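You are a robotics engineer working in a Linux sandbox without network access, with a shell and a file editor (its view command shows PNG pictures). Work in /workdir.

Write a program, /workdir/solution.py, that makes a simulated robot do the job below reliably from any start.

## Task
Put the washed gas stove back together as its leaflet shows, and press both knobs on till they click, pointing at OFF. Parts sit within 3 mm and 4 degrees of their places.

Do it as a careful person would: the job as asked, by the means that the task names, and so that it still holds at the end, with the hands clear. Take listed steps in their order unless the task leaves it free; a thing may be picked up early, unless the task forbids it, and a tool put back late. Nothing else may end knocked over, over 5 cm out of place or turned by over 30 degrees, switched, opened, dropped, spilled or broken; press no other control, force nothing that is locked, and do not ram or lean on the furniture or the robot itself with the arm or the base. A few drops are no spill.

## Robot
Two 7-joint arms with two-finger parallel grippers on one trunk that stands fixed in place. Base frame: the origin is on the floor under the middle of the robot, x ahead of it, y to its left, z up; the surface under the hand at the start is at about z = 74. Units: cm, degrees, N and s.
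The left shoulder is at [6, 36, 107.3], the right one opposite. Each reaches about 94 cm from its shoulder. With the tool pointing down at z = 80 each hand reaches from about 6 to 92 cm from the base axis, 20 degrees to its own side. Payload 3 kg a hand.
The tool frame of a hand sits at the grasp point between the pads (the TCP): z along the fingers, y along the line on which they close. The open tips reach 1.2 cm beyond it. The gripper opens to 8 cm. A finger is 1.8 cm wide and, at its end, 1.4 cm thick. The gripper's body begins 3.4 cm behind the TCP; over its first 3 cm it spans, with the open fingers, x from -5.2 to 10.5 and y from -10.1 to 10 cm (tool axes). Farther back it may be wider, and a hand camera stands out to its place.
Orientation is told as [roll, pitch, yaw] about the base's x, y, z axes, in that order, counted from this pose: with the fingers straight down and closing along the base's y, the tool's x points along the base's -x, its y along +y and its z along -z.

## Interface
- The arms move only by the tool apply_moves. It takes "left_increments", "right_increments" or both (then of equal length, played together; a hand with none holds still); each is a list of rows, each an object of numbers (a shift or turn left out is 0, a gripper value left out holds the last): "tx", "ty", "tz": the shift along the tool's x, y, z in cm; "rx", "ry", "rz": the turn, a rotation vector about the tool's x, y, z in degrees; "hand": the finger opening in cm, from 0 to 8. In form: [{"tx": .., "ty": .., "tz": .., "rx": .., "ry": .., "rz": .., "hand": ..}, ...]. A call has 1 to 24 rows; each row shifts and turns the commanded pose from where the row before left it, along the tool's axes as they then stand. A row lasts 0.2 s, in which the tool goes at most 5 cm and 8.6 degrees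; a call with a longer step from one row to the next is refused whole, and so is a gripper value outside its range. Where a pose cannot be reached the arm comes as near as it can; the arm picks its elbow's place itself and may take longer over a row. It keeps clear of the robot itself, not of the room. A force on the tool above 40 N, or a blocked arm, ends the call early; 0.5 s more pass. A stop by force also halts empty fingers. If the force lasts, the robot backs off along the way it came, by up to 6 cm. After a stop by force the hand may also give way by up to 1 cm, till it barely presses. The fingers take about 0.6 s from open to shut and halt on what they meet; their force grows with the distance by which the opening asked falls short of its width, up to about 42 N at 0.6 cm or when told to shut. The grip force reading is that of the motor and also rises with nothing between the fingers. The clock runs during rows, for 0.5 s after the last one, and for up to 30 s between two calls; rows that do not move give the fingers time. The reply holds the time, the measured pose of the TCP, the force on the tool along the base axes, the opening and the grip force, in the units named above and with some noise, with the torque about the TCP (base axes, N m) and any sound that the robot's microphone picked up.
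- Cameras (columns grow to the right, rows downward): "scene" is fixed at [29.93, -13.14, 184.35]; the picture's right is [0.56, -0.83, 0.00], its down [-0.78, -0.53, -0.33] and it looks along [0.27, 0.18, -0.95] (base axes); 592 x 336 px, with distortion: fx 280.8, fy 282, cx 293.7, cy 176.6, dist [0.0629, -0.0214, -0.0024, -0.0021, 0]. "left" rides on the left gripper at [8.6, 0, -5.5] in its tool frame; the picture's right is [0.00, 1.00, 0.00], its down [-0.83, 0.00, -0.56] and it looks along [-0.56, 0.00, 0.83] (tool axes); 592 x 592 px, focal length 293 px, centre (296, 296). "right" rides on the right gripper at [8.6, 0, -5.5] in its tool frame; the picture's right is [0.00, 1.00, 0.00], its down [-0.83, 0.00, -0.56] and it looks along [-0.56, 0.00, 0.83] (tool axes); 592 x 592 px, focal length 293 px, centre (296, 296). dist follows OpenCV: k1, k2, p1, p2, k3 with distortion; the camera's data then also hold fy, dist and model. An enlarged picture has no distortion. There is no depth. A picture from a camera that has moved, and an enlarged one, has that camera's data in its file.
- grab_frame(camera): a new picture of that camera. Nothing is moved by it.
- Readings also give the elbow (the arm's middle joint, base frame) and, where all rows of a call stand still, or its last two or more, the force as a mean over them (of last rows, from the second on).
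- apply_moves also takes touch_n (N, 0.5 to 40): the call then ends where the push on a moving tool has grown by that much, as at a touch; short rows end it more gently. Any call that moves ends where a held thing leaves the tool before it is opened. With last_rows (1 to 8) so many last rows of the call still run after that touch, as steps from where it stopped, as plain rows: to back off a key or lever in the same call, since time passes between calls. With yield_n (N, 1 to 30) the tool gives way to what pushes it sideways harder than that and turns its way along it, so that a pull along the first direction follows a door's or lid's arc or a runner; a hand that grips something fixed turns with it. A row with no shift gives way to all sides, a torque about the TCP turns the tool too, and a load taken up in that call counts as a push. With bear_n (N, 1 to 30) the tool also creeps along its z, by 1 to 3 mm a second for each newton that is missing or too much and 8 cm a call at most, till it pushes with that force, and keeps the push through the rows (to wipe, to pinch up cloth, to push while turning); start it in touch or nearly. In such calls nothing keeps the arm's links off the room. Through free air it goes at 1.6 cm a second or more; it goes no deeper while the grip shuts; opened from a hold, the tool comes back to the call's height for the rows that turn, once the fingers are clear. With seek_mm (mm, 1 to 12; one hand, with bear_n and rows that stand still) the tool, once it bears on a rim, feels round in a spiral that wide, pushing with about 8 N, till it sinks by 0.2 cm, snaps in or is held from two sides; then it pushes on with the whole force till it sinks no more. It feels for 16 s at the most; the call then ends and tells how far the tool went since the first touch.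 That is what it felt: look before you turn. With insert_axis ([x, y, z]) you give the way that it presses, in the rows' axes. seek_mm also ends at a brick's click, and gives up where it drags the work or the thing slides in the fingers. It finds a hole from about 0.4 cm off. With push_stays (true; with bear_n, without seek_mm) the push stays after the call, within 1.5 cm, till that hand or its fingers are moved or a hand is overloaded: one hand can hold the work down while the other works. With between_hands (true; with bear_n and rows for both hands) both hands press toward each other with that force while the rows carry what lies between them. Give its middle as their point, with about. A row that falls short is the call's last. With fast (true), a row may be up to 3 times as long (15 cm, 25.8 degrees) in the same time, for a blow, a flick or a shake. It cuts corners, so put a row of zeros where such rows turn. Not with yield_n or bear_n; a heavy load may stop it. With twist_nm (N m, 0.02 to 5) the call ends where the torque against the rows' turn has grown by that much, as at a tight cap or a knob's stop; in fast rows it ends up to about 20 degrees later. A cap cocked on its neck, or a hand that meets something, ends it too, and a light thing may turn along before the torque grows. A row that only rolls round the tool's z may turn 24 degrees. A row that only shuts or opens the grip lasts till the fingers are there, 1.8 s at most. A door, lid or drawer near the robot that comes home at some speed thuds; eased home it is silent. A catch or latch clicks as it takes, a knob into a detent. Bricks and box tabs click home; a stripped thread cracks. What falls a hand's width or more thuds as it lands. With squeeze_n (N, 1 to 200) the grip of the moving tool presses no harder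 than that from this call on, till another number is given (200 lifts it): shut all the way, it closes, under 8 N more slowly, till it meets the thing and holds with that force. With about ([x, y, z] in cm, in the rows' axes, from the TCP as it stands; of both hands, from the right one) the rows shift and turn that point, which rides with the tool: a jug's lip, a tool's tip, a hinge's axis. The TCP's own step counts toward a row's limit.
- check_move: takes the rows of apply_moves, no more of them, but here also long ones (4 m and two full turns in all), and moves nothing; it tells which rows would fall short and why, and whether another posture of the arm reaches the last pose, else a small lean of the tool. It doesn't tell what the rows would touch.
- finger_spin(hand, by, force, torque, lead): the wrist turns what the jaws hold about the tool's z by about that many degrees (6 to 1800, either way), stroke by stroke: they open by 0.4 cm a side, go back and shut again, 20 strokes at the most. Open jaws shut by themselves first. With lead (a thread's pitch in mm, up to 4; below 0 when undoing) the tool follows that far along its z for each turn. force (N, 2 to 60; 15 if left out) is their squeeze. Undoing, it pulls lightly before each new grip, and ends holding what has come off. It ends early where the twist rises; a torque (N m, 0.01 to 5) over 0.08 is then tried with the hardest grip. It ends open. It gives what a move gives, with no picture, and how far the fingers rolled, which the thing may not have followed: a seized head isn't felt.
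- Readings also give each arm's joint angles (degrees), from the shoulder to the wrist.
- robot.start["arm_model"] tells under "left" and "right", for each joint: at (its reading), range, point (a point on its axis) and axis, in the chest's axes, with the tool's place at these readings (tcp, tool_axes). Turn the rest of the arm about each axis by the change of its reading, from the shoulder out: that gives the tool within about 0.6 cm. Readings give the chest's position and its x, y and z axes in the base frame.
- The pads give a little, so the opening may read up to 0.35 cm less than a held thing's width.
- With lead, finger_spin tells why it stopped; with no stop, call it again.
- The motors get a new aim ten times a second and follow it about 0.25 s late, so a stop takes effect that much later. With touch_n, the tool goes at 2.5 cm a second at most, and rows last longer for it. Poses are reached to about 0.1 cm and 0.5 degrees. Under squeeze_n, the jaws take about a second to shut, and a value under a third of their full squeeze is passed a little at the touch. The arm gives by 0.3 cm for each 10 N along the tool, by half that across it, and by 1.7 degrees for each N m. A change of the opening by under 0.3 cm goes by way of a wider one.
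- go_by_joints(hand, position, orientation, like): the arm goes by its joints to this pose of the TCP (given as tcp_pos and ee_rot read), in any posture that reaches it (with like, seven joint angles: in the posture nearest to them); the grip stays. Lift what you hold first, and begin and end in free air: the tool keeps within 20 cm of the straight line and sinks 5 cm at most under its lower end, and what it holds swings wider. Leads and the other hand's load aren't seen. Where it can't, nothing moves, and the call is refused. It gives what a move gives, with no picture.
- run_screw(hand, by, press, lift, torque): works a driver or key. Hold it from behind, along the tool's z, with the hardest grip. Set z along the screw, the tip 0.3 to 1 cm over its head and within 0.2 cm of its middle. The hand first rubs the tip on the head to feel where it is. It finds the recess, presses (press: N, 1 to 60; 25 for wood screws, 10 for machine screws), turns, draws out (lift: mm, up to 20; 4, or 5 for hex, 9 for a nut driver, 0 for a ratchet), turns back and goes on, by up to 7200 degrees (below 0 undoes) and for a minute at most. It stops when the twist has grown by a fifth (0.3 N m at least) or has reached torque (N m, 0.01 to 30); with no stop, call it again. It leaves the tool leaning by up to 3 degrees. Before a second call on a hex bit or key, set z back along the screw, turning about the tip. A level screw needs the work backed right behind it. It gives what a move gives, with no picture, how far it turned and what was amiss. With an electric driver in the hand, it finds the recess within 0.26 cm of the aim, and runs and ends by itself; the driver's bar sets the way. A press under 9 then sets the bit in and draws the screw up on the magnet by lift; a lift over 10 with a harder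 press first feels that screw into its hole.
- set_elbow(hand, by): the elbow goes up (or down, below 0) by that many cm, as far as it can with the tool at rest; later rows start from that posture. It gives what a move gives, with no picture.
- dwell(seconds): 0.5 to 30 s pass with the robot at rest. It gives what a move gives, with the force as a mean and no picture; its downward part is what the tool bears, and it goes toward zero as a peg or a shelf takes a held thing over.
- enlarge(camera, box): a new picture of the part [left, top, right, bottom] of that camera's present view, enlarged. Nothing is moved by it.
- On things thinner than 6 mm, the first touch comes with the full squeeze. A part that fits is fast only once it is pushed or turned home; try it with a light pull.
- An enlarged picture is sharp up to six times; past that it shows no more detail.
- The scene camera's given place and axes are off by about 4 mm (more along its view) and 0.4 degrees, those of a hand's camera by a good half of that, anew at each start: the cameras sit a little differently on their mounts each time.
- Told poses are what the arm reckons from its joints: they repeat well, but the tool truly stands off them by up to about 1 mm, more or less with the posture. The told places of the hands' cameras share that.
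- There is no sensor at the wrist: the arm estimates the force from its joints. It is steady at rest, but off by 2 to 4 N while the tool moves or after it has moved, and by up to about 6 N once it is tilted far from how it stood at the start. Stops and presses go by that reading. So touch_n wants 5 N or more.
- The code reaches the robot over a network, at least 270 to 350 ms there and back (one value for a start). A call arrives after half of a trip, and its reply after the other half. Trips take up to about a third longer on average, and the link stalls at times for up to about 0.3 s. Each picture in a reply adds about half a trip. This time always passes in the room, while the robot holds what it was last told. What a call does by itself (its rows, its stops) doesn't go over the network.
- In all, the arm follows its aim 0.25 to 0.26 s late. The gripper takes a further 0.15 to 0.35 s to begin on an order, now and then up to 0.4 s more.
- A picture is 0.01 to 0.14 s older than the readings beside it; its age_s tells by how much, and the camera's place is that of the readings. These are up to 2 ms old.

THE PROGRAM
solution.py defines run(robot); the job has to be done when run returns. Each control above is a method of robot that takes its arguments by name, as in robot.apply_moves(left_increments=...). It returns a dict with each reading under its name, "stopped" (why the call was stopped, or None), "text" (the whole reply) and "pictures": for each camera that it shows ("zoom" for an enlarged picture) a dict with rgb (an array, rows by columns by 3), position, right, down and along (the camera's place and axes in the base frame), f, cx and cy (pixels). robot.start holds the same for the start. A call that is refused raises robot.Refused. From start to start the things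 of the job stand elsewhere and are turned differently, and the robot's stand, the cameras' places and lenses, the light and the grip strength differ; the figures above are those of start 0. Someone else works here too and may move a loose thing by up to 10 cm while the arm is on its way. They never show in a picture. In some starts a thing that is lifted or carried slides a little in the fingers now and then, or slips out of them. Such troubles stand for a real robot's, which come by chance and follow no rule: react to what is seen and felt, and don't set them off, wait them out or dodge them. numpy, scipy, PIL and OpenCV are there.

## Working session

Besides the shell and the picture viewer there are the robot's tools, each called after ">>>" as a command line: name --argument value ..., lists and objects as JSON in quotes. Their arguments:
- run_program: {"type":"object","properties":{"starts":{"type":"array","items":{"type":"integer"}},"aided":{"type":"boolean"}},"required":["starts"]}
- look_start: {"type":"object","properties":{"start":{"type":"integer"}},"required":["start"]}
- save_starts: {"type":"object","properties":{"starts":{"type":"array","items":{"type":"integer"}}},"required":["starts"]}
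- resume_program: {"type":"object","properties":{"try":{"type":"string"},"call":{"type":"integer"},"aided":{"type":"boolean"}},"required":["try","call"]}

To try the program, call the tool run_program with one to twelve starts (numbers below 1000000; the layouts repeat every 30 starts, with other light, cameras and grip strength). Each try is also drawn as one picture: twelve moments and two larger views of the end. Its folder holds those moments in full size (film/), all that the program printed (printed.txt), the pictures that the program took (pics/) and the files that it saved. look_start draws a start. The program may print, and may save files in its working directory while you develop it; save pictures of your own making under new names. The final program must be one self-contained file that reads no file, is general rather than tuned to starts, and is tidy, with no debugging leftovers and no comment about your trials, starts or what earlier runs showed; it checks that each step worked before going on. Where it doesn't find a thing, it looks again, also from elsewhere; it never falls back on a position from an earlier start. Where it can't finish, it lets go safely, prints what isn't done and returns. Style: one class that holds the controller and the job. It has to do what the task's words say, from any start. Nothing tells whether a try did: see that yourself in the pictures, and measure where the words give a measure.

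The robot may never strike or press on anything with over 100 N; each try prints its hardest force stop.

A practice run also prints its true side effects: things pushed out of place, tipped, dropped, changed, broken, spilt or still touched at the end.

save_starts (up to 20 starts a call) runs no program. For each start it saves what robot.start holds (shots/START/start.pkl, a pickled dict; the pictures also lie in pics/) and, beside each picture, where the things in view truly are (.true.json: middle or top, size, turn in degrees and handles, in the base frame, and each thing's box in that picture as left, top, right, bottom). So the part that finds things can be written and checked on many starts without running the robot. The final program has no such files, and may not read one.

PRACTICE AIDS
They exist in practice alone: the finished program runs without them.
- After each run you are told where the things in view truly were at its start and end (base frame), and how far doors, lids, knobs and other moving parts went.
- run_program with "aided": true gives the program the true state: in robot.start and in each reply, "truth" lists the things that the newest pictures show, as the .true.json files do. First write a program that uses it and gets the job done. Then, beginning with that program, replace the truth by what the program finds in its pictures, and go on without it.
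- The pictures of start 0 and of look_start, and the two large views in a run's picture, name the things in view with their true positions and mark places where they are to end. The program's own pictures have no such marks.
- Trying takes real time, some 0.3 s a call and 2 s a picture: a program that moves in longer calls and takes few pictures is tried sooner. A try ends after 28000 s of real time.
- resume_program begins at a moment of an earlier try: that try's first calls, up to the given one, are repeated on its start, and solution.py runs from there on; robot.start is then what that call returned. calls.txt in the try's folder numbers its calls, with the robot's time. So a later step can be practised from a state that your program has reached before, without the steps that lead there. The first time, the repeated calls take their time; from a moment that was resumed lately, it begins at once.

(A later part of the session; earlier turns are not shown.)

```bash
cd /workdir; R=$(ls -d runs/* | tail -1); cut -c1-210 $R/log.txt | grep -v " spot " | head -100
```

```text
[5 11s] SURVEY left 58 => None  cpu 0
[10 21s] SURVEY right 58 => None  cpu 0
[10 21s]    fit 0 find_stove stove [0, 1, 2, 3] (65.05 11.05 74.00 h0.0 l0.0) -> (64.96 11.08 73.85 h0.5 l0.0) q0.51 
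[10 21s]    fit 1 find_stove stove [0, 1, 2, 3] (91.33 3.39 74.00 h168.0 l0.0) -> (91.09 3.77 74.27 h167.0 l0.0) q0.13 
[10 21s]    fit 2 find_stove stove [0, 1, 2, 3] (80.48 -27.05 74.00 h-50.0 l0.0) -> (80.16 -27.05 74.41 h-49.8 l0.0) q0.08 
[10 21s]    fit 3 find_stove stove [0, 1, 2, 3] (83.03 13.59 74.00 h150.0 l0.0) -> (83.41 13.70 73.95 h149.0 l0.0) q0.10 
[10 21s] FIND_STOVE => True  cpu 4
[12 29s]    fit 4 calibrate stove [4] (64.96 11.08 73.85 h0.5 l0.0) -> (65.36 11.32 73.80 h0.3 l0.3) q0.72 TRUE [64.6, 11.0, 78.6] h0 l0 foot 74.0
[14 34s]    fit 5 calibrate stove [5] (64.96 11.08 73.85 h0.5 l0.0) -> (65.42 11.15 73.89 h0.3 l0.3) q0.77 TRUE [64.6, 11.0, 78.6] h0 l0 foot 74.0
[17 44s]    fit 6 calibrate stove [6] (64.96 11.08 73.85 h0.5 l0.0) -> (65.18 11.06 73.80 h0.4 l0.3) q0.82 TRUE [64.6, 11.0, 78.6] h0 l0 foot 74.0
[19 49s]    fit 7 calibrate stove [7] (64.96 11.08 73.85 h0.5 l0.0) -> (65.25 11.07 73.91 h0.1 l0.2) q0.79 TRUE [64.6, 11.0, 78.6] h0 l0 foot 74.0
[21 54s]    fit 8 calibrate stove [8] (64.96 11.08 73.85 h0.5 l0.0) -> (65.31 11.15 73.93 h0.4 l0.3) q0.77 TRUE [64.6, 11.0, 78.6] h0 l0 foot 74.0
[23 58s]    fit 9 calibrate stove [9] (64.96 11.08 73.85 h0.5 l0.0) -> (65.34 11.21 73.91 h0.2 l0.2) q0.76 TRUE [64.6, 11.0, 78.6] h0 l0 foot 74.0
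[23 58s] CALIBRATE right => True (65.35 11.07 74.00 h-0.2 l0.0) mount [-0.05  0.09 -0.16] [ 0.16 -0.23  0.33] cpu 3
[26 69s]    fit 10 calibrate stove [10] (64.96 11.08 73.85 h0.5 l0.0) -> (65.10 10.87 73.42 h0.0 l0.3) q0.73 TRUE [64.6, 11.0, 78.6] h0 l0 foot 74.0
[28 74s]    fit 11 calibrate stove [11] (64.96 11.08 73.85 h0.5 l0.0) -> (65.13 10.70 73.57 h0.4 l0.4) q0.80 TRUE [64.6, 11.0, 78.6] h0 l0 foot 74.0
[31 84s]    fit 12 calibrate stove [12] (64.96 11.08 73.85 h0.5 l0.0) -> (65.29 11.11 73.62 h0.4 l0.4) q0.78 TRUE [64.6, 11.0, 78.6] h0 l0 foot 74.0
[33 89s]    fit 13 calibrate stove [13] (64.96 11.08 73.85 h0.5 l0.0) -> (65.07 11.04 73.56 h0.4 l0.2) q0.78 TRUE [64.6, 11.0, 78.6] h0 l0 foot 74.0
[35 94s]    fit 14 calibrate stove [14] (64.96 11.08 73.85 h0.5 l0.0) -> (65.00 10.85 73.62 h0.4 l0.2) q0.77 TRUE [64.6, 11.0, 78.6] h0 l0 foot 74.0
[37 98s]    fit 15 calibrate stove [15] (64.96 11.08 73.85 h0.5 l0.0) -> (65.15 10.82 73.54 h0.4 l0.3) q0.76 TRUE [64.6, 11.0, 78.6] h0 l0 foot 74.0
[37 98s] CALIBRATE left => True (65.23 10.91 73.89 h0.0 l0.0) mount [ 0.14  0.24 -0.23] [-0.15 -0.08 -0.01] cpu 3
[41 120s] LOOK_FOR drip ring [53.6  36.24 73.81] => (53.61 36.21 73.90 h-0.0 l0.0)  cpu 3
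[41 120s] FIND drip ring None => (53.61 36.21 73.90 h-0.0 l0.0)  cpu 18
[41 120s] PLAN drip ring (53.61 36.21 73.90 h-0.0 l0.0) => [left (3.38 3.38 1.95 h-45.0 l0.0)]  cpu 0
[43 128s]    fit 21 pick drip ring [18] (53.61 36.21 73.90 h-0.0 l0.0) -> (53.57 36.22 73.93 h-0.0 l0.0) q0.64 TRUE [53.7, 36.3, 75.0] h1 l0 foot 74.0
[47 138s]   ! apply_moves stopped in row 6 (left hand): the held thing left the tool; the commanded pose is now the measured one heard None [] [56.98, 39.61, 79.26] [0.7, 1.9, 0.8] w 0.0
[47 138s] PICK left drip ring => None tool (56.98 39.61 79.26 h-45.0 l0.2) w 0.00 J [-6, 24, 2, 134, -3, 21, -47] cpu 0
[51 144s] LOOK_FOR drip ring [53.61 36.21 73.9 ] => (53.80 36.46 73.89 h0.0 l0.0)  cpu 4
[51 144s] FIND drip ring [53.61 36.21 73.9 ] => (53.80 36.46 73.89 h0.0 l0.0)  cpu 4
[51 144s] PLAN drip ring (53.80 36.46 73.89 h0.0 l0.0) => [left (1.24 4.62 1.95 h-15.0 l0.0)]  cpu 0
[53 153s]    fit 23 pick drip ring [21] (53.80 36.46 73.89 h0.0 l0.0) -> (53.77 36.43 73.91 h0.0 l0.0) q0.66 TRUE [53.9, 36.5, 75.0] h0 l0 foot 74.0
[57 162s] PICK left drip ring => (0.03 -4.78 2.07 h-15.5 l0.3) tool (55.03 41.03 79.31 h-15.4 l0.3) w 0.31 J [-9, 22, 2, 138, -2, 20, -20] cpu 0
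[59 167s]    fit 24 in_hand drip ring [22] (65.41 10.93 83.60 h-44.5 l0.3) -> (65.33 10.86 83.66 h-44.3 l0.5) q0.64 TRUE [65.4, 10.9, 84.7] h-45 l1 foot 83.6
[59 167s] LINE_UP left drip ring => [(0.00 -4.88 2.01 h-15.5 l0.1) (65.23 10.91 80.09 h-45.0 l0.0) 0.0] tool (69.58 13.31 85.62 h-60.0 l0.6) w 0.31 J [7, 38, 14, 97, -11, 46, -34] cpu 0
[61 174s]   ! apply_moves stopped in row 15 (left hand): the force on the tool changed by as much as was asked; the commanded pose now l heard None [] [69.48, 13.29, 82.14] [0.0, 1.4, 1.8] w 0.31
[61 174s] LOWER left drip ring => True tool (69.48 13.29 82.14 h-60.6 l0.1) w 0.31 J [8, 42, 13, 97, -13, 43, -33] cpu 0
[63 177s] LET_GO left drip ring => None tool (69.46 13.29 85.63 h-60.6 l0.1) w 0.81 J [7, 38, 14, 98, -12, 46, -34] cpu 0
[67 184s]    fit 25 check drip ring [23, 24] (65.23 10.91 80.09 h0.0 l0.0) -> (65.34 10.92 80.10 h0.0 l0.3) q0.61 TRUE [65.4, 11.0, 81.2] h-45 l0 foot 80.2
[67 184s] CHECK left drip ring => (0.11 0.01 6.21 h-0.0 l0.3)  cpu 1
[67 184s] FIT_PART drip ring (0.00 0.00 6.20 h0.0 l0.0) => True  cpu 24
[71 197s] LOOK_FOR burner base [76.19 34.9  73.88] => (76.19 34.89 73.87 h-0.0 l0.0)  cpu 2
[71 197s] FIND burner base None => (76.19 34.89 73.87 h-0.0 l0.0)  cpu 8
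[71 197s] PLAN burner base (76.19 34.89 73.87 h-0.0 l0.0) => [left (2.93 2.93 2.30 h-45.0 l0.0)]  cpu 0
[73 203s]    fit 32 pick burner base [27] (76.19 34.89 73.87 h-0.0 l0.0) -> (76.17 34.87 73.88 h-0.0 l0.0) q0.67 TRUE [76.2, 35.0, 75.1] h-169 l0 foot 74.0
[77 212s] PICK left burner base => (0.02 -4.11 2.32 h-45.3 l0.4) tool (79.06 37.80 79.64 h-45.3 l0.6) w 0.43 J [-7, 53, 8, 80, -8, 48, -42] cpu 0
[79 217s]    fit 33 in_hand burner base [28] (65.34 10.81 84.13 h-14.8 l0.5) -> (65.20 10.74 84.10 h-14.9 l0.4) q0.72 TRUE [65.3, 10.8, 85.3] h176 l0 foot 84.2
[79 217s] LINE_UP left burner base => [(0.02 -4.27 2.35 h-45.3 l0.3) (65.23 10.91 80.49 h-15.0 l0.0) 0.0] tool (68.92 12.86 86.43 h-60.1 l0.4) w 0.43 J [7, 37, 15, 99, -12, 46, -33] cpu 0
[81 224s]   ! apply_moves stopped in row 14 (left hand): the force on the tool changed by as much as was asked; the commanded pose now l heard None [] [68.96, 13.03, 83.01] [-0.4, -0.1, 1.2] w 0.43
[81 224s] LOWER left burner base => True tool (68.96 13.03 83.01 h-60.6 l0.7) w 0.43 J [8, 40, 14, 99, -13, 42, -33] cpu 0
[83 227s] LET_GO left burner base => None tool (68.97 13.02 86.49 h-60.6 l0.7) w 1.15 J [7, 36, 14, 100, -12, 45, -33] cpu 0
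[87 234s]    fit 34 check burner base [29, 30] (65.23 10.91 80.49 h0.0 l0.0) -> (65.28 10.95 80.54 h0.0 l0.2) q0.76 TRUE [65.4, 11.0, 81.7] h175 l0 foot 80.6
[87 234s] CHECK left burner base => (0.05 0.04 6.65 h0.0 l0.2)  cpu 1
[87 234s] FIT_PART burner base (0.00 0.00 6.60 h0.0 l0.0) => True  cpu 9
[91 246s] LOOK_FOR flame ring [81.33 47.98 73.88] => (81.27 47.97 73.90 h-0.0 l0.0)  cpu 1
[91 246s] FIND flame ring None => (81.27 47.97 73.90 h-0.0 l0.0)  cpu 6
[91 246s] PLAN flame ring (81.27 47.97 73.90 h-0.0 l0.0) => [left (-2.69 -2.69 2.00 h-45.0 l0.0)]  cpu 0
[93 253s]    fit 38 pick flame ring [33] (81.27 47.97 73.90 h-0.0 l0.0) -> (81.26 47.97 73.92 h-0.0 l0.0) q0.82 TRUE [81.3, 48.1, 74.9] h-173 l0 foot 74.0
[97 262s] PICK left flame ring => (0.01 3.78 2.05 h-45.1 l0.3) tool (78.58 45.30 79.41 h-45.2 l0.3) w 1.58 J [-12, 54, 7, 78, -8, 49, -49] cpu 0
[99 267s]    fit 39 in_hand flame ring [34] (65.39 10.84 85.80 h-29.8 l0.1) -> (65.36 10.85 85.76 h-29.6 l0.3) q0.81 TRUE [65.4, 10.9, 86.7] h157 l0 foot 85.8
[99 267s] LINE_UP left flame ring => [(0.03 3.76 2.09 h-45.1 l0.3) (65.23 10.91 82.19 h-30.0 l0.0) 0.0] tool (61.75 9.85 87.87 h-74.9 l0.4) w 1.58 J [6, 28, 20, 112, -13, 42, -41] cpu 0
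[101 274s]   ! apply_moves stopped in row 16 (left hand): the force on the tool changed by as much as was asked; the commanded pose now l heard None [] [61.58, 9.95, 84.33] [0.5, 1.5, -1.7] w 1.58
[101 274s] LOWER left flame ring => True tool (61.58 9.95 84.33 h-75.4 l0.3) w 1.58 J [7, 31, 18, 113, -15, 39, -40] cpu 0
[103 278s] LET_GO left flame ring => None tool (61.58 9.97 87.76 h-75.4 l0.3) w 2.08 J [6, 28, 20, 113, -13, 42, -42] cpu 0
[107 285s]    fit 40 check flame ring [35, 36] (65.23 10.91 82.19 h0.0 l0.0) -> (65.21 10.84 82.21 h0.0 l0.0) q0.89 TRUE [65.3, 10.9, 83.2] h157 l0 foot 82.3
[107 285s] CHECK left flame ring => (-0.02 -0.08 8.32 h0.0 l0.0)  cpu 1
[107 285s] FIT_PART flame ring (0.00 0.00 8.30 h0.0 l0.0) => True  cpu 7
[112 305s] LOOK_FOR ring cover [ 77.04 -12.43  74.02] => (76.94 -12.36 74.04 h-0.0 l0.0)  cpu 2
[112 305s] FIND ring cover None => (76.94 -12.36 74.04 h-0.0 l0.0)  cpu 9
[112 305s] PLAN ring cover (76.94 -12.36 74.04 h-0.0 l0.0) => [right (-3.46 0.93 1.40 h75.0 l0.0)]  cpu 0
[114 312s]    fit 57 pick ring cover [39] (76.94 -12.36 74.04 h-0.0 l0.0) -> (76.92 -12.40 74.04 h-0.0 l0.0) q0.82 TRUE [76.9, -12.5, 74.5] h-158 l0 foot 74.0
[118 321s] PICK right ring cover => (0.01 -3.57 1.48 h75.1 l0.2) tool (73.45 -11.44 78.92 h75.2 l0.0) w 2.39 J [21, 51, -2, 83, 2, 46, -56] cpu 0
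[119 325s]   ! apply_moves stopped in row 17 (right hand): the held thing left the tool; the commanded pose is now the measured one heard None [] [61.66, 11.13, 88.62] [-0.8, -3.4, -2.1] w 0.0
[119 325s]   travel failed right (61.77 11.09 88.57 h89.9 l0.2) (61.66 11.13 88.62 h90.1 l0.4) [38.1, 43.8, 3.0, 81.0, -3.0, 55.1, -48.2] 3.3005333669468804e-07
[119 325s] LINE_UP right ring cover => None tool (61.66 11.13 88.62 h90.1 l0.4) w 0.00 J [38, 44, 3, 81, -3, 55, -48] cpu 0
[121 329s] LET_GO right ring cover => None tool (61.61 11.10 92.15 h90.1 l0.4) w 0.59 J [38, 41, 3, 80, -3, 58, -48] cpu 0
[125 336s]    fit 58 check ring cover [40, 41] (65.35 11.07 83.60 h-0.2 l0.0) -> (65.52 10.84 83.54 h-0.2 l2.2) q0.23 TRUE [67.4, 10.8, 84.6] h-136 l0 foot 84.1
[125 336s] CHECK right ring cover => None  cpu 1
[129 343s] LOOK_FOR ring cover [ 76.94 -12.36  74.04] => (73.74 1.28 74.00 h-0.0 l0.0)  cpu 3
[129 343s] FIND ring cover [ 76.94 -12.36  74.04] => (73.74 1.28 74.00 h-0.0 l0.0)  cpu 3
[129 343s] PLAN ring cover (73.74 1.28 74.00 h-0.0 l0.0) => [None None]  cpu 1
[129 343s] FIT_PART ring cover (0.00 0.00 9.60 h0.0 l0.0) => False  cpu 14
```

```bash
cd /workdir && ls && cat src/a_geometry.py
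```

```text
build.sh
dev
pics
runs
shots
solution.py
src
start0
"""Puts the gas stove together as its leaflet shows and presses both knobs on at OFF.

Things are found by fitting their known edges to the pictures of the hand cameras.
Poses are 4 x 4 matrices in the base frame; units are cm, degrees and N.
"""
import itertools
from types import SimpleNamespace

import cv2
import numpy as np
from numpy.linalg import inv, norm
from scipy.optimize import least_squares
from scipy.spatial import cKDTree
from scipy.spatial.transform import Rotation


# ---------------------------------------------------------------- geometry

def frame(position=(0, 0, 0), turn=(0, 0, 0)):
    """Pose, or stack of poses, from a position and a rotation vector."""
    position, turn = np.broadcast_arrays(np.array(position, float), np.array(turn, float))
    pose = np.zeros(position.shape[:-1] + (4, 4))
    pose[..., :3, :3] = Rotation.from_rotvec(np.array(turn), degrees=True).as_matrix()
    pose[..., :3, 3] = position
    pose[..., 3, 3] = 1
    return pose


def spin(angle):
    return frame(turn=(0, 0, angle))


def raised(pose, height):
    return frame((0, 0, height)) @ pose


def moved(pose, points):
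    return points @ np.swapaxes(pose[..., :3, :3], -1, -2) + pose[..., None, :3, 3]


def rotation_of(pose):
    return Rotation.from_matrix(pose[:3, :3]).as_rotvec(degrees=True)


def heading(pose):
    """How far a pose is turned about the vertical, whatever its lean."""
    return np.degrees(np.arctan2(pose[1, 0] - pose[0, 1], pose[0, 0] + pose[1, 1]))


def lean(pose):
    return np.degrees(np.arccos(np.clip(pose[2, 2], -1, 1)))


def wrap(angle, period=360):
    return (angle + period / 2) % period - period / 2


def grid(*axes):
    return np.stack(np.meshgrid(*axes, indexing="ij"), -1).reshape(-1, len(axes))


def box_points(low, high, step):
    """Points on the surface of a box."""
    points = grid(*[np.linspace(a, b, int(abs(b - a) / step) + 2) for a, b in zip(low, high)])
    return points[(np.isclose(points, low) | np.isclose(points, high)).any(1)]


def box_distance(points, low, high):
    beyond = np.maximum(np.subtract(low, points), points - high)
    return norm(np.maximum(beyond, 0), axis=-1) + np.minimum(beyond.max(-1), 0)


def circle(radius, z, x=0.0, y=0.0):
    """An edge, as rows of a point and the edge's direction there."""
    angle = np.linspace(0, 2 * np.pi, int(12 + 30 * radius ** 0.7), endpoint=False)
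    cos, sin = np.cos(angle), np.sin(angle)
    return np.stack([x + radius * cos, y + radius * sin, z + 0 * cos, -sin, cos, 0 * cos], 1)


def polyline(corners, step=0.25):
    """Straight edges, in the same form as circle()."""
    rows = []
    for a, b in itertools.pairwise(np.array(corners, float)):
        length = norm(b - a)
        count = int(length / step) + 1
        rows += [np.r_[a + (b - a) * (i + 0.5) / count, (b - a) / length] for i in range(count)]
    return np.array(rows)


# ---------------------------------------------------------------- the things of the job

CELL, BORDER = 0.025, 3.0       # the raster on which distances to a profile are stored


def make_shape(name, profile, marks=(), bars=(), bounds=None, **facts):
    """A solid turned from a (radius, height) profile, cut to `bounds`, with boxes added."""
    profile = np.array(profile, float)
    size = ((profile.max(0) + 2 * BORDER) / CELL).astype(int)
    solid = np.zeros(size[::-1], np.uint8)
    outline = np.where(profile == 0, (-BORDER, 0), profile)
    cv2.fillPoly(solid, [np.round((outline + BORDER) / CELL).astype(np.int32)], 1)
    field = CELL * (cv2.distanceTransform(1 - solid, cv2.DIST_L2, 5)
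                    - cv2.distanceTransform(solid, cv2.DIST_L2, 5))
    limit = np.inf if bounds is None else bounds[1][0]
    edges = np.vstack([circle(r, z) for r, z in profile if 0 < r < limit] + list(marks))
    walls = [(a, b) for a, b in itertools.pairwise(profile)
             if b[1] - a[1] > 0.35 and abs(b[0] - a[0]) < 0.15 and a[0] < limit]
    return SimpleNamespace(name=name, field=field, bars=bars, bounds=bounds, edges=edges,
                           marks=marks, walls=walls, radius=norm(edges[:, :2], axis=1).max(),
                           height=edges[:, 2].max(), **facts)


def distance_to(shape, pose, points):
    """Distance from points to a solid, negative inside it."""
    local = moved(inv(pose), points)
    cell = (np.stack([local[..., 2], np.hypot(local[..., 0], local[..., 1])], -1) + BORDER) / CELL
    held = np.clip(cell, 0, np.array(shape.field.shape) - 1)
    index = np.round(held).astype(int)
    distance = shape.field[index[..., 0], index[..., 1]] + CELL * norm(cell - held, axis=-1)
    if shape.bounds is not None:
        distance = np.maximum(distance, box_distance(local, *shape.bounds))
    for angle, low, high in shape.bars:
        distance = np.minimum(distance, box_distance(local @ spin(angle)[:3, :3], low, high))
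    return distance


def turned_edges(edges, pose):
    return np.hstack([moved(pose, edges[:, :3]), edges[:, 3:] @ pose[:3, :3].T])


# The stove's frame lies on the table under the burner; its x points to the back, as OFF does.
SPINDLES = [(-11.25, 10.6), (-11.25, -10.6)]
STOVE_PROFILE = [(0, 0), (22, 0), (22, 7.5), (7.58, 7.5), (7.4, 6.0), (3.4, 6.0), (3.4, 6.6),
                 (1.5, 6.6), (1.5, 8.9), (1.2, 9.2), (0.9, 9.2), (0.9, 8.7), (0, 8.7)]
STOVE_BOUNDS = ((-14.8, -14.5, 0), (11.2, 14.5, 10))
BURNER = make_shape("burner", STOVE_PROFILE, bounds=STOVE_BOUNDS)
STOVE = make_shape(
    "stove", STOVE_PROFILE, bounds=STOVE_BOUNDS,
    bars=[(0, (x - 0.3, y - 0.3, 7), (x + 0.3, y + 0.3, 8.85)) for x, y in SPINDLES],
    marks=[polyline([(-14.75, -14.45, 7.5), (11.15, -14.45, 7.5), (11.15, 14.45, 7.5),
                     (-14.75, 14.45, 7.5), (-14.75, -14.45, 7.5)], 1.0)]
    + [edge for x, y in SPINDLES for edge in (
        circle(0.28, 8.9, x, y), circle(0.42, 7.53, x + 0.2, y + 2.74),
        circle(0.25, 7.53, x - 1.68, y + 2.17),
        polyline([(x + 2.03, y, 7.53), (x + 2.46, y + 0.35, 7.53), (x + 2.46, y - 0.35, 7.53),
                  (x + 2.03, y, 7.53)], 0.15))])

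SUPPORT_ARMS = (45, 135, 225, 315)
SUPPORT_ARM = [(10, 0), (10, 5.2), (4, 5.2), (4, 4.1), (9.1, 4.1), (9.1, 0.95)]

# seat: height of the part's foot over the table once it is in place;  period: the turn after
# which it looks the same (0 for a round part);  grips: where the TCP goes, seen from above, with
# the fingers closing along y;  tips: the fingertips' height over the foot;  width: the opening
# on the part;  play: how much wider the fingers come and go;  slide: how far it may slide home
# by itself where the fingers cannot follow;  face: radius and height of a ring of its own colour.
DRIP_RING = make_shape(
    "drip ring",
    [(4.75, 0), (6.6, 0), (7.4, 1.25), (8.6, 1.25), (8.6, 2.0), (8.35, 2.0), (8.35, 1.45),
     (7.2, 1.45), (6.5, 0.2), (4.95, 0.2), (4.95, 1.7), (4.75, 1.7)],
    seat=6.2, period=0, grips=[(0, 4.78), (0, -4.78)], tips=0.75, width=0.3, play=(0.6, 0.5),
    slide=0.6, face=(7.8, 1.45), brass=False)
BURNER_BASE = make_shape(
    "burner base", [(1.6, 0), (4.4, 0), (4.4, 2.2), (4.0, 2.2), (4.0, 0.8), (1.6, 0.8)],
    seat=6.6, period=0, grips=[(0, 4.15), (0, -4.15)], tips=1.1, width=0.4, play=(1.2, 0.7),
    slide=0.8, face=(2.8, 0.8), brass=False)
FLAME_RING = make_shape(
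    "flame ring",
    [(3.1, 0), (3.85, 0), (3.85, 0.5), (4.6, 0.5), (4.6, 1.7), (4.5, 1.8), (3.1, 1.8)],
    seat=8.3, period=0, grips=[(0, 3.8), (0, -3.8)], tips=0.8, width=1.58, play=(1.2, 0.45),
    slide=0.3, face=(3.8, 1.8), brass=True)
RING_COVER = make_shape(
    "ring cover",
    [(2.5, 0), (2.95, 0), (2.95, 0.5), (4.8, 0.5), (4.8, 0.9), (4.6, 1.1), (2.6, 1.1), (2.5, 0.97)],
    seat=9.6, period=0, grips=[(0, 3.58), (0, -3.58)], tips=0.2, width=2.36, play=(1.1, 0.6),
    slide=0.3, face=(3.6, 1.1), brass=False)
CROWN = make_shape(
    "crown", [(1.6, 0), (2.05, 0), (2.05, 3.4), (1.6, 3.4)],
    seat=7.4, period=0, grips=[(0, 0)], tips=2.4, width=4.03, play=(1.6, 0.6),
    slide=1.5, face=(1.82, 3.4), brass=True)
CROWN_COVER = make_shape(
    "crown cover", [(0, 0), (1.5, 0), (1.5, 0.7), (2.2, 0.7), (2.2, 1.3), (2.0, 1.5), (0, 1.5)],
    seat=10.1, period=0, grips=[(0, 0)], tips=0.45, width=4.28, play=(1.5, 0.8),
    slide=0.4, face=(1.2, 1.5), brass=False)
SUPPORT = make_shape(
    "pan support", [(8.75, 0.1), (9.35, 0.1), (9.35, 0.95), (8.75, 0.95)],
    bars=[(angle, low, high) for angle in SUPPORT_ARMS for low, high in (
        ((4, -0.3, 4.1), (10, 0.3, 5.2)), ((9.1, -0.3, 0), (10, 0.3, 5.2)))],
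    marks=[turned_edges(polyline([(r, side, z) for r, z in SUPPORT_ARM], 0.4), spin(angle))
           for angle in SUPPORT_ARMS for side in (-0.3, 0.3)],
    seat=7.5, period=90, grips=[(5.2, 0), (-5.2, 0)], tips=3.6, width=0.6, play=(2.0, 1.2),
    slide=0.3, face=(9.05, 0.95), brass=False)
KNOB = make_shape(
    "knob", [(0, 0), (1.9, 0), (1.9, 0.45), (1.6, 0.55), (1.53, 2.2), (0, 2.27)],
    marks=[polyline([(0.25, -0.15, 2.32), (1.5, -0.15, 2.32), (1.5, 0.15, 2.32),
                     (0.25, 0.15, 2.32), (0.25, -0.15, 2.32)], 0.06)],
    seat=7.7, period=360, grips=[(0, 0)], tips=0.7, width=3.1, play=(2.2, 1.5),
    slide=0.0, face=(0.9, 2.25), brass=False)

# The leaflet's steps: each part with its place in the stove's frame.
STEPS = [(part, frame((0, 0, part.seat))) for part in (
    DRIP_RING, BURNER_BASE, FLAME_RING, RING_COVER, CROWN, CROWN_COVER, SUPPORT)]
STEPS += [(KNOB, frame((x, y, KNOB.seat))) for x, y in SPINDLES]


# ---------------------------------------------------------------- the hand

DOWN = np.diag([-1.0, 1.0, -1.0, 1.0])      # fingers straight down, closing along y
CAMERA = np.array([[0, -0.828, -0.561, 8.6], [1, 0, 0, 0], [0, -0.561, 0.828, -5.5], [0, 0, 0, 1]])
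BODY_BOXES = [((-2.1, -10.2, -11), (2.1, 10.2, -3.4)), ((7, -1.7, -9.3), (10.7, 1.7, -4.8)),
              ((-5.3, -4.5, -9.2), (-2, 4.5, -5.4)), ((-4.5, -4.5, -27), (4.5, 4.5, -11))]
BODY_POINTS = np.vstack([box_points(low, high, 1.8) for low, high in BODY_BOXES])


def finger_sections(width, side):
    """Corners of one finger's cross-sections, from its tip back to the gripper's body."""
    return np.array([[(x, side * (width / 2 + y), z) for x in (-half, half) for y in (near, far)]
                     for z, half, near, far in ((1.2, 0.7, 0, 1.4), (0.95, 0.9, 0, 1.4),
                                                (-0.7, 0.9, 0, 1.5), (-2.0, 1.05, 1.5, 2.6),
                                                (-3.4, 1.05, 1.5, 2.6))])


def hand_points(width):
    """Points on the hand in the tool frame, and the room that each should keep round it."""
    corners = np.concatenate([finger_sections(width, side) for side in (-1, 1)])
    share = grid(np.linspace(0, 1, 3), np.linspace(0, 1, 4))
    blend = np.stack([(1 - share[:, 0]) * (1 - share[:, 1]), (1 - share[:, 0]) * share[:, 1],
                      share[:, 0] * (1 - share[:, 1]), share[:, 0] * share[:, 1]], 1)
    fingers = (blend @ corners).reshape(-1, 3)
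    room = np.r_[np.where(fingers[:, 2] > 0, 0.0, 0.3), np.full(len(BODY_POINTS), 1.2)]
    return np.vstack([fingers, BODY_POINTS]), room


# ---------------------------------------------------------------- the arms

SIDE = {"left": 1, "right": -1}
UPPER_ARM, FOREARM, WRIST_OFFSET, HAND_LENGTH = 32.66, 39.27, 8.8, 20.7


def unit(vectors):
    return vectors / (norm(vectors, axis=-1, keepdims=True) + 1e-9)


def strain(shoulder, side, poses):
    """How awkward tool poses are for an arm with its elbow up; infinite where out of reach."""
    axis, ahead = poses[..., :3, 2], -poses[..., :3, 0]
    flange = poses[..., :3, 3] - HAND_LENGTH * axis - shoulder
    out = unit(flange * (1, 1, 0))
    forearm = out
    for _ in range(3):
        offset = unit(forearm - axis * (forearm * axis).sum(-1, keepdims=True))
        wrist = flange - WRIST_OFFSET * offset
        span = norm(wrist, axis=-1)
        fold = np.clip((span ** 2 + FOREARM ** 2 - UPPER_ARM ** 2) / (2 * span * FOREARM), -1, 1)
        slope = (np.arcsin(wrist[..., 2] / span) - np.arccos(fold) - np.radians(12))[..., None]
        forearm = np.cos(slope) * unit(wrist * (1, 1, 0)) + np.sin(slope) * (0, 0, 1)
    bend = np.degrees(np.arccos(np.clip((forearm * axis).sum(-1), -1, 1)))
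    roll = side * np.degrees(np.arctan2((np.cross(ahead, offset) * axis).sum(-1),
                                        (ahead * offset).sum(-1)))
    roll = abs(wrap(roll + 45))
    possible = (span > 28) & (span < 71.7) & (roll < 150) & (bend > 12) & ((offset * out).sum(-1) > 0.3)
    cost = 1.5 * (np.maximum(span - 67.5, 0) / 4) ** 3 + 0.4 * (roll / 150) ** 4
    return np.where(possible, cost, np.inf)
```

```bash
cd /workdir && cat src/b_vision.py
```

```text
# ---------------------------------------------------------------- pictures

BINS = 8                        # directions by which a picture's edges are sorted
SIGHT_STEPS = np.r_[np.arange(0.12, 4, 0.1), np.arange(4, 14, 0.3)]


def pixels(view, points):
    """Picture coordinates of points given in the camera's frame."""
    return view.centre + view.f * points[..., :2] / np.maximum(points[..., 2:], 0.5)


def project(view, points):
    return pixels(view, moved(inv(view.camera), points))


def sample(image, where):
    where = np.array(where, np.float32, ndmin=3)
    return cv2.remap(image, where, None, cv2.INTER_LINEAR)


def make_view(picture, mount, tool, width):
    """A hand camera's picture with its pose, its gradients and the part that the hand hides."""
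    u, _, vt = np.linalg.svd(np.stack([picture[k] for k in ("right", "down", "along")], 1))
    told = frame(picture["position"])
    told[:3, :3] = u @ vt
    view = SimpleNamespace(rgb=picture["rgb"], f=picture["f"], told=told, camera=told @ mount,
                           centre=np.array([picture["cx"], picture["cy"]]) - 0.5, nearness={})
    smooth = cv2.GaussianBlur(np.log(view.rgb.astype(np.float32) + 16), (0, 0), 1.1)
    view.gx, view.gy = (cv2.Sobel(smooth, cv2.CV_32F, *order) / 8 for order in ((1, 0), (0, 1)))
    view.noise = max(0.004, 2.5 * np.median(np.sqrt((view.gx ** 2 + view.gy ** 2).mean(2))))
    view.open = np.zeros(view.rgb.shape[:2], np.uint8)
    view.open[4:-4, 4:-4] = 1
    solids = [np.vstack(pair) for side in (-1, 1)
              for pair in itertools.pairwise(finger_sections(width, side))]
    for corners in solids + [grid((-2.1, 2.1), (-10, 10), (-6, -3.3))]:
        grown = (corners[:, None] + 0.15 * grid((-1, 1), (-1, 1), (-1, 1))).reshape(-1, 3)
        outline = project(view, moved(tool, grown)).astype(np.int32)
        cv2.fillConvexPoly(view.open, cv2.convexHull(outline), 0)
    return view


def nearness(view, blur):
    """Per direction and pixel, how much nearer an edge is than is usual thereabouts."""
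    if not view.nearness:
        best = (view.gx ** 2 + view.gy ** 2).argmax(2)[..., None]
        gx, gy = (np.take_along_axis(g, best, 2)[..., 0] for g in (view.gx, view.gy))
        edges = cv2.Canny(*(np.int16(np.clip(100 * g / view.noise, -2e4, 2e4)) for g in (gx, gy)),
                          130, 260, L2gradient=True)
        edges = (edges > 0) & (view.open > 0)
        angle = np.degrees(np.arctan2(gx, -gy))
        view.nearness[0] = [
            cv2.distanceTransform(np.uint8(~(edges & (abs(wrap(angle - 180 * k / BINS, 180)) < 20))),
                                  cv2.DIST_L2, 5) for k in range(BINS)]
    if blur not in view.nearness:
        near = [np.exp(-0.5 * (np.minimum(d, 8 * blur) / blur) ** 2) for d in view.nearness[0]]
        view.nearness[blur] = np.stack(
            [(n - 0.8 * cv2.GaussianBlur(n, (0, 0), 4 * blur)) * view.open for n in near])
    return view.nearness[blur]


def in_sight(view, points, solids):
    """Which points the picture shows, given the solids that may hide them."""
    seen = sample(view.open, project(view, points))[0] > 0
    ray = view.camera[:3, 3] - points[seen]
    path = points[seen, None] + SIGHT_STEPS[:, None] * (ray / norm(ray, axis=1)[:, None])[:, None]
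    free = np.ones(len(path), bool)
    for shape, pose in solids:
        free[free] = distance_to(shape, pose, path[free]).min(1, initial=1) > -0.04
    seen[seen] = free
    return seen


def outline(shape, pose, eye):
    """All edges of a solid, with the outlines of its round walls as seen from `eye`."""
    edges = [shape.edges]
    x, y = (inv(pose) @ np.r_[eye, 1])[:2]
    for (r0, z0), (r1, z1) in shape.walls:
        if np.hypot(x, y) > 1.2 * r0:
            for side in (-1, 1):
                angle = np.arctan2(y, x) + side * np.arccos(r0 / np.hypot(x, y))
                wall = polyline([(r0, 0, z0), (r1, 0, z1)])
                edges.append(turned_edges(wall, spin(np.degrees(angle))))
    return turned_edges(np.vstack(edges), pose)


def visible_edges(view, things, others=()):
    edges = np.vstack([outline(shape, pose, view.camera[:3, 3]) for shape, pose in things])
    return edges[in_sight(view, edges[:, :3], [*things, *others])]


def traced(view, edges, poses):
    """Edges carried by `poses`: in the camera's frame, in pixels, and their picture direction."""
    relative = inv(view.camera) @ poses
    points = moved(relative, edges[:, :3])
    along = edges[:, 3:] @ np.swapaxes(relative[..., :3, :3], -1, -2)
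    direction = along[..., :2] - points[..., :2] * (along[..., 2:] / points[..., 2:])
    return points, pixels(view, points), direction


def rate(view, edges, poses, blur):
    """How well edges carried by each of the poses lie on the picture's edges (1 at best)."""
    near = nearness(view, blur)
    _, where, direction = traced(view, edges, poses)
    column, row = (np.clip(where[..., k] + 0.5, 0, near.shape[2 - k] - 1).astype(int) for k in (0, 1))
    angle = np.arctan2(direction[..., 1], direction[..., 0])
    values = near[np.round(angle * BINS / np.pi).astype(int) % BINS, row, column]
    return values.sum(-1) / np.maximum(view.open[row, column].sum(-1), 0.6 * len(edges) + 1)


def thinned(edges, count):
    return edges[np.linspace(0, len(edges) - 1, min(count, len(edges))).astype(int)]


def match(view, edges, pose, reach):
    """For each edge point, how far the picture's edge lies across it, within `reach` pixels."""
    points, where, direction = traced(view, edges, pose)
    normal = direction[:, ::-1] * (1, -1) / (norm(direction, axis=1)[:, None] + 1e-9)
    steps = np.arange(-reach - 1, reach + 1.5)
    path = where[:, None] + steps[:, None] * normal[:, None]
    gx, gy = sample(view.gx, path), sample(view.gy, path)
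    across = np.sqrt(((gx * normal[:, :1, None] + gy * normal[:, 1:, None]) ** 2).mean(2))
    whole = np.sqrt((gx ** 2 + gy ** 2).mean(2))
    before, here, after = across[:, :-2], across[:, 1:-1], across[:, 2:]
    peak = (here > before) & (here >= after) & (here > np.maximum(view.noise, 0.9 * whole[:, 1:-1]))
    offset = steps[1:-1] + 0.5 * (before - after) / np.minimum(before - 2 * here + after, -1e-9)
    strength = peak * here / (here + 2 * view.noise)
    best = np.arange(len(edges)), (strength * np.exp(-(steps[1:-1] / reach) ** 2)).argmax(1)
    weight = strength[best] * (sample(view.open, where)[0] > 0)
    return SimpleNamespace(points=points, where=where, normal=normal, weight=weight,
                           offset=np.where(weight > 0, offset[best], 0))


def settle(sights, pivot, state, spread, reaches):
    """Gauss-Newton steps on a motion (shift, turn) of edges that are given in the pivot's frame."""
    for reach in reaches:
        pose = pivot @ frame(state[:3], state[3:])
        stiffness, pull = np.diag(spread ** -2.0), -state * spread ** -2.0
        for view, edges in sights:
            found = match(view, edges, pose, reach)
            depth = found.points[:, 2:]
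            slope = np.c_[found.normal, -(found.normal * found.points[:, :2]).sum(1) / depth[:, 0]]
            slope = view.f / depth * slope @ view.camera[:3, :3].T @ pivot[:3, :3]
            arm = edges[:, :3] @ frame(turn=state[3:])[:3, :3].T
            rows = np.c_[slope, np.radians(np.cross(arm, slope))]
            weight = 0.3 * found.weight / (1 + (3 * found.offset / reach) ** 2)
            stiffness += rows.T @ (rows * weight[:, None])
            pull += rows.T @ (found.offset * weight)
        state = state + np.linalg.solve(stiffness, pull)
    return state


def agreement(sights, pose):
    """The share of the edge points in sight that have an edge of the picture on them."""
    hits = []
    for view, edges in sights:
        found = match(view, edges, pose, 3)
        slack = 0.8 + 0.02 * view.f / found.points[:, 2]
        hits.append(np.minimum(1, 1.6 * found.weight) * np.exp(-0.5 * (found.offset / slack) ** 2))
    return sum(h.sum() for h in hits) / (sum(len(h) for h in hits) + 10)


def fit(things, views, spread, others=(), pivot=None):
    """Moves things as one body onto their edges in the views.

    `spread` tells how far off they may be, along and about the pivot's axes.
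    Returns the first thing's pose and how well the pictures agree with it.
    """
    shape, pose = things[0]
    if pivot is None:
        pivot = frame((pose @ (0, 0, shape.height / 2, 1))[:3])
    spread = np.maximum(spread, 1e-3)

    def sights_at(state):
        carried = pivot @ frame(state[:3], state[3:])
        there = [(s, carried @ inv(pivot) @ p) for s, p in things]
        seen = [(v, turned_edges(visible_edges(v, there, others), inv(carried))) for v in views]
        return [(view, edges) for view, edges in seen if len(edges) > 8]

    sights = sights_at(np.zeros(6))
    if not sights:
        return pose, 0.0
    sights_few = [(view, thinned(edges, 120)) for view, edges in sights]
    scale = sights[0][0].f / norm(sights[0][0].camera[:3, 3] - pivot[:3, 3])
    doubt = scale * max(spread[:3].max(), np.radians(spread[3:].max()) * shape.radius / 2)
    random = np.random.default_rng(0)
    states, width = np.zeros((1, 6)), 1.0
    for blur in [b for b in (12, 6, 3) if doubt > 1.5 * b] + [1.5]:
        states = np.vstack([states, states[random.integers(len(states), size=1500)]
                            + width * spread * random.normal(size=(1500, 6))])
        poses = pivot @ frame(states[:, :3], states[:, 3:])
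        score = sum(rate(view, edges, poses, blur) for view, edges in sights_few) / len(sights)
        states = states[np.argsort(0.004 * ((states / spread) ** 2).sum(1) - score)[:24]]
        width = min(0.5, blur / doubt)
    states = [settle(sights_few, pivot, state, spread, (6, 4, 3))
              for state in (np.zeros(6), *states[::3])]
    state = max(states, key=lambda s: agreement(sights, pivot @ frame(s[:3], s[3:]))
                - 0.004 * ((s / spread) ** 2).sum())
    sights = sights_at(state)
    state = settle(sights, pivot, state, spread, (4, 3, 3))
    carried = pivot @ frame(state[:3], state[3:])
    return carried @ inv(pivot) @ pose, agreement(sights, carried)


def scan(shape, view, attitude, low, high, others=(), count=6):
    """The likeliest poses of a solid that lies as `attitude` anywhere in a level rectangle."""
    tile, found = 8.0, []
    for corner in grid(*[np.arange(a, b, tile) for a, b in zip(low, high)]):
        middle = frame((*(corner + tile / 2), 0)) @ attitude
        edges = visible_edges(view, [(shape, middle)], others)
        if len(edges) < 0.12 * len(shape.edges):
            continue
        step = max(0.2, 2.5 * norm(view.camera[:3, 3] - middle[:3, 3]) / view.f)
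        blur = min((2, 3, 6), key=lambda b: abs(
            b - 0.7 * step * view.f / norm(view.camera[:3, 3] - middle[:3, 3])))
        offsets = np.arange(-tile / 2, tile / 2, step)
        shifts = frame(grid(offsets, offsets, [0]))
        score = rate(view, thinned(edges, 110), shifts, blur)
        found.append((score.max(), shifts[score.argmax()] @ middle))
    return sorted(found, key=lambda item: -item[0])[:count]


def best_turn(shape, pose, views, period):
    """The pose turned about its own axis to where the solid's marks fit best."""
    if not period:
        return pose
    poses = pose @ frame(turn=grid([0], [0], np.arange(0, period, 2)))
    marks = np.vstack(shape.marks)
    return poses[sum(rate(view, marks, poses, 2) for view in views).argmax()]


def colour_fits(part, pose, view, others=()):
    """Whether the part's face shows brass where it should, and grey or black where it should."""
    points = moved(pose, circle(*part.face)[:, :3])
    points = points[in_sight(view, points, [(part, pose), *others])]
    if len(points) < 5:
        return True
    red, green, blue = np.median(sample(view.rgb, project(view, points))[0], axis=0) + 12.0
    if part.brass:
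        return red > green > blue and red > 1.9 * blue
    return max(red, green, blue) < 1.7 * min(red, green, blue)


def stereo_points(first, second):
    """Points in the room from two views, the second taken a little to the right of the first."""
    baseline = second.camera[:3, 3] - first.camera[:3, 3]
    right = baseline / norm(baseline)
    down = np.cross(first.camera[:3, 2], right)
    down /= norm(down)
    axes = np.stack([right, down, np.cross(right, down)], 1)
    span = 16 * int(first.f * norm(baseline) / 14 / 16 + 1)
    lens = np.array([[first.f, 0, first.centre[0]], [0, first.f, first.centre[1]], [0, 0, 1]])
    wide = lens + [[0, 0, span], [0, 0, 0], [0, 0, 0]]
    size = (first.rgb.shape[1] + span, first.rgb.shape[0])
    greys, marks = [], []
    for view in (first, second):
        warp = wide @ axes.T @ view.camera[:3, :3] @ inv(lens)
        grey = cv2.GaussianBlur(cv2.cvtColor(view.rgb, cv2.COLOR_RGB2GRAY), (0, 0), 0.8)
        mark = (np.abs(view.gx).mean(2) > 4 * view.noise) * cv2.erode(view.open, np.ones((9, 9)))
        greys.append(cv2.warpPerspective(grey, warp, size))
        marks.append(cv2.warpPerspective(mark, warp, size, flags=cv2.INTER_NEAREST))
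    matcher = cv2.StereoSGBM_create(0, span, 7, P1=200, P2=1600, disp12MaxDiff=1, preFilterCap=31,
                                    uniquenessRatio=25, speckleWindowSize=80, speckleRange=1)
    disparity = matcher.compute(*greys) / 16
    row, column = np.nonzero((marks[0] > 0) & (disparity > 15))
    shift = disparity[row, column]
    both = marks[1][row, np.maximum(np.round(column - shift), 0).astype(int)] > 0
    rays = np.c_[column, row, np.ones(len(row))] @ inv(wide).T @ axes.T
    points = (first.camera[:3, 3] + rays * (first.f * norm(baseline) / shift)[:, None])[both]
    if len(points) == 0:
        return points
    return points[cKDTree(points).query_ball_point(points, 0.8, return_length=True) >= 10]
```

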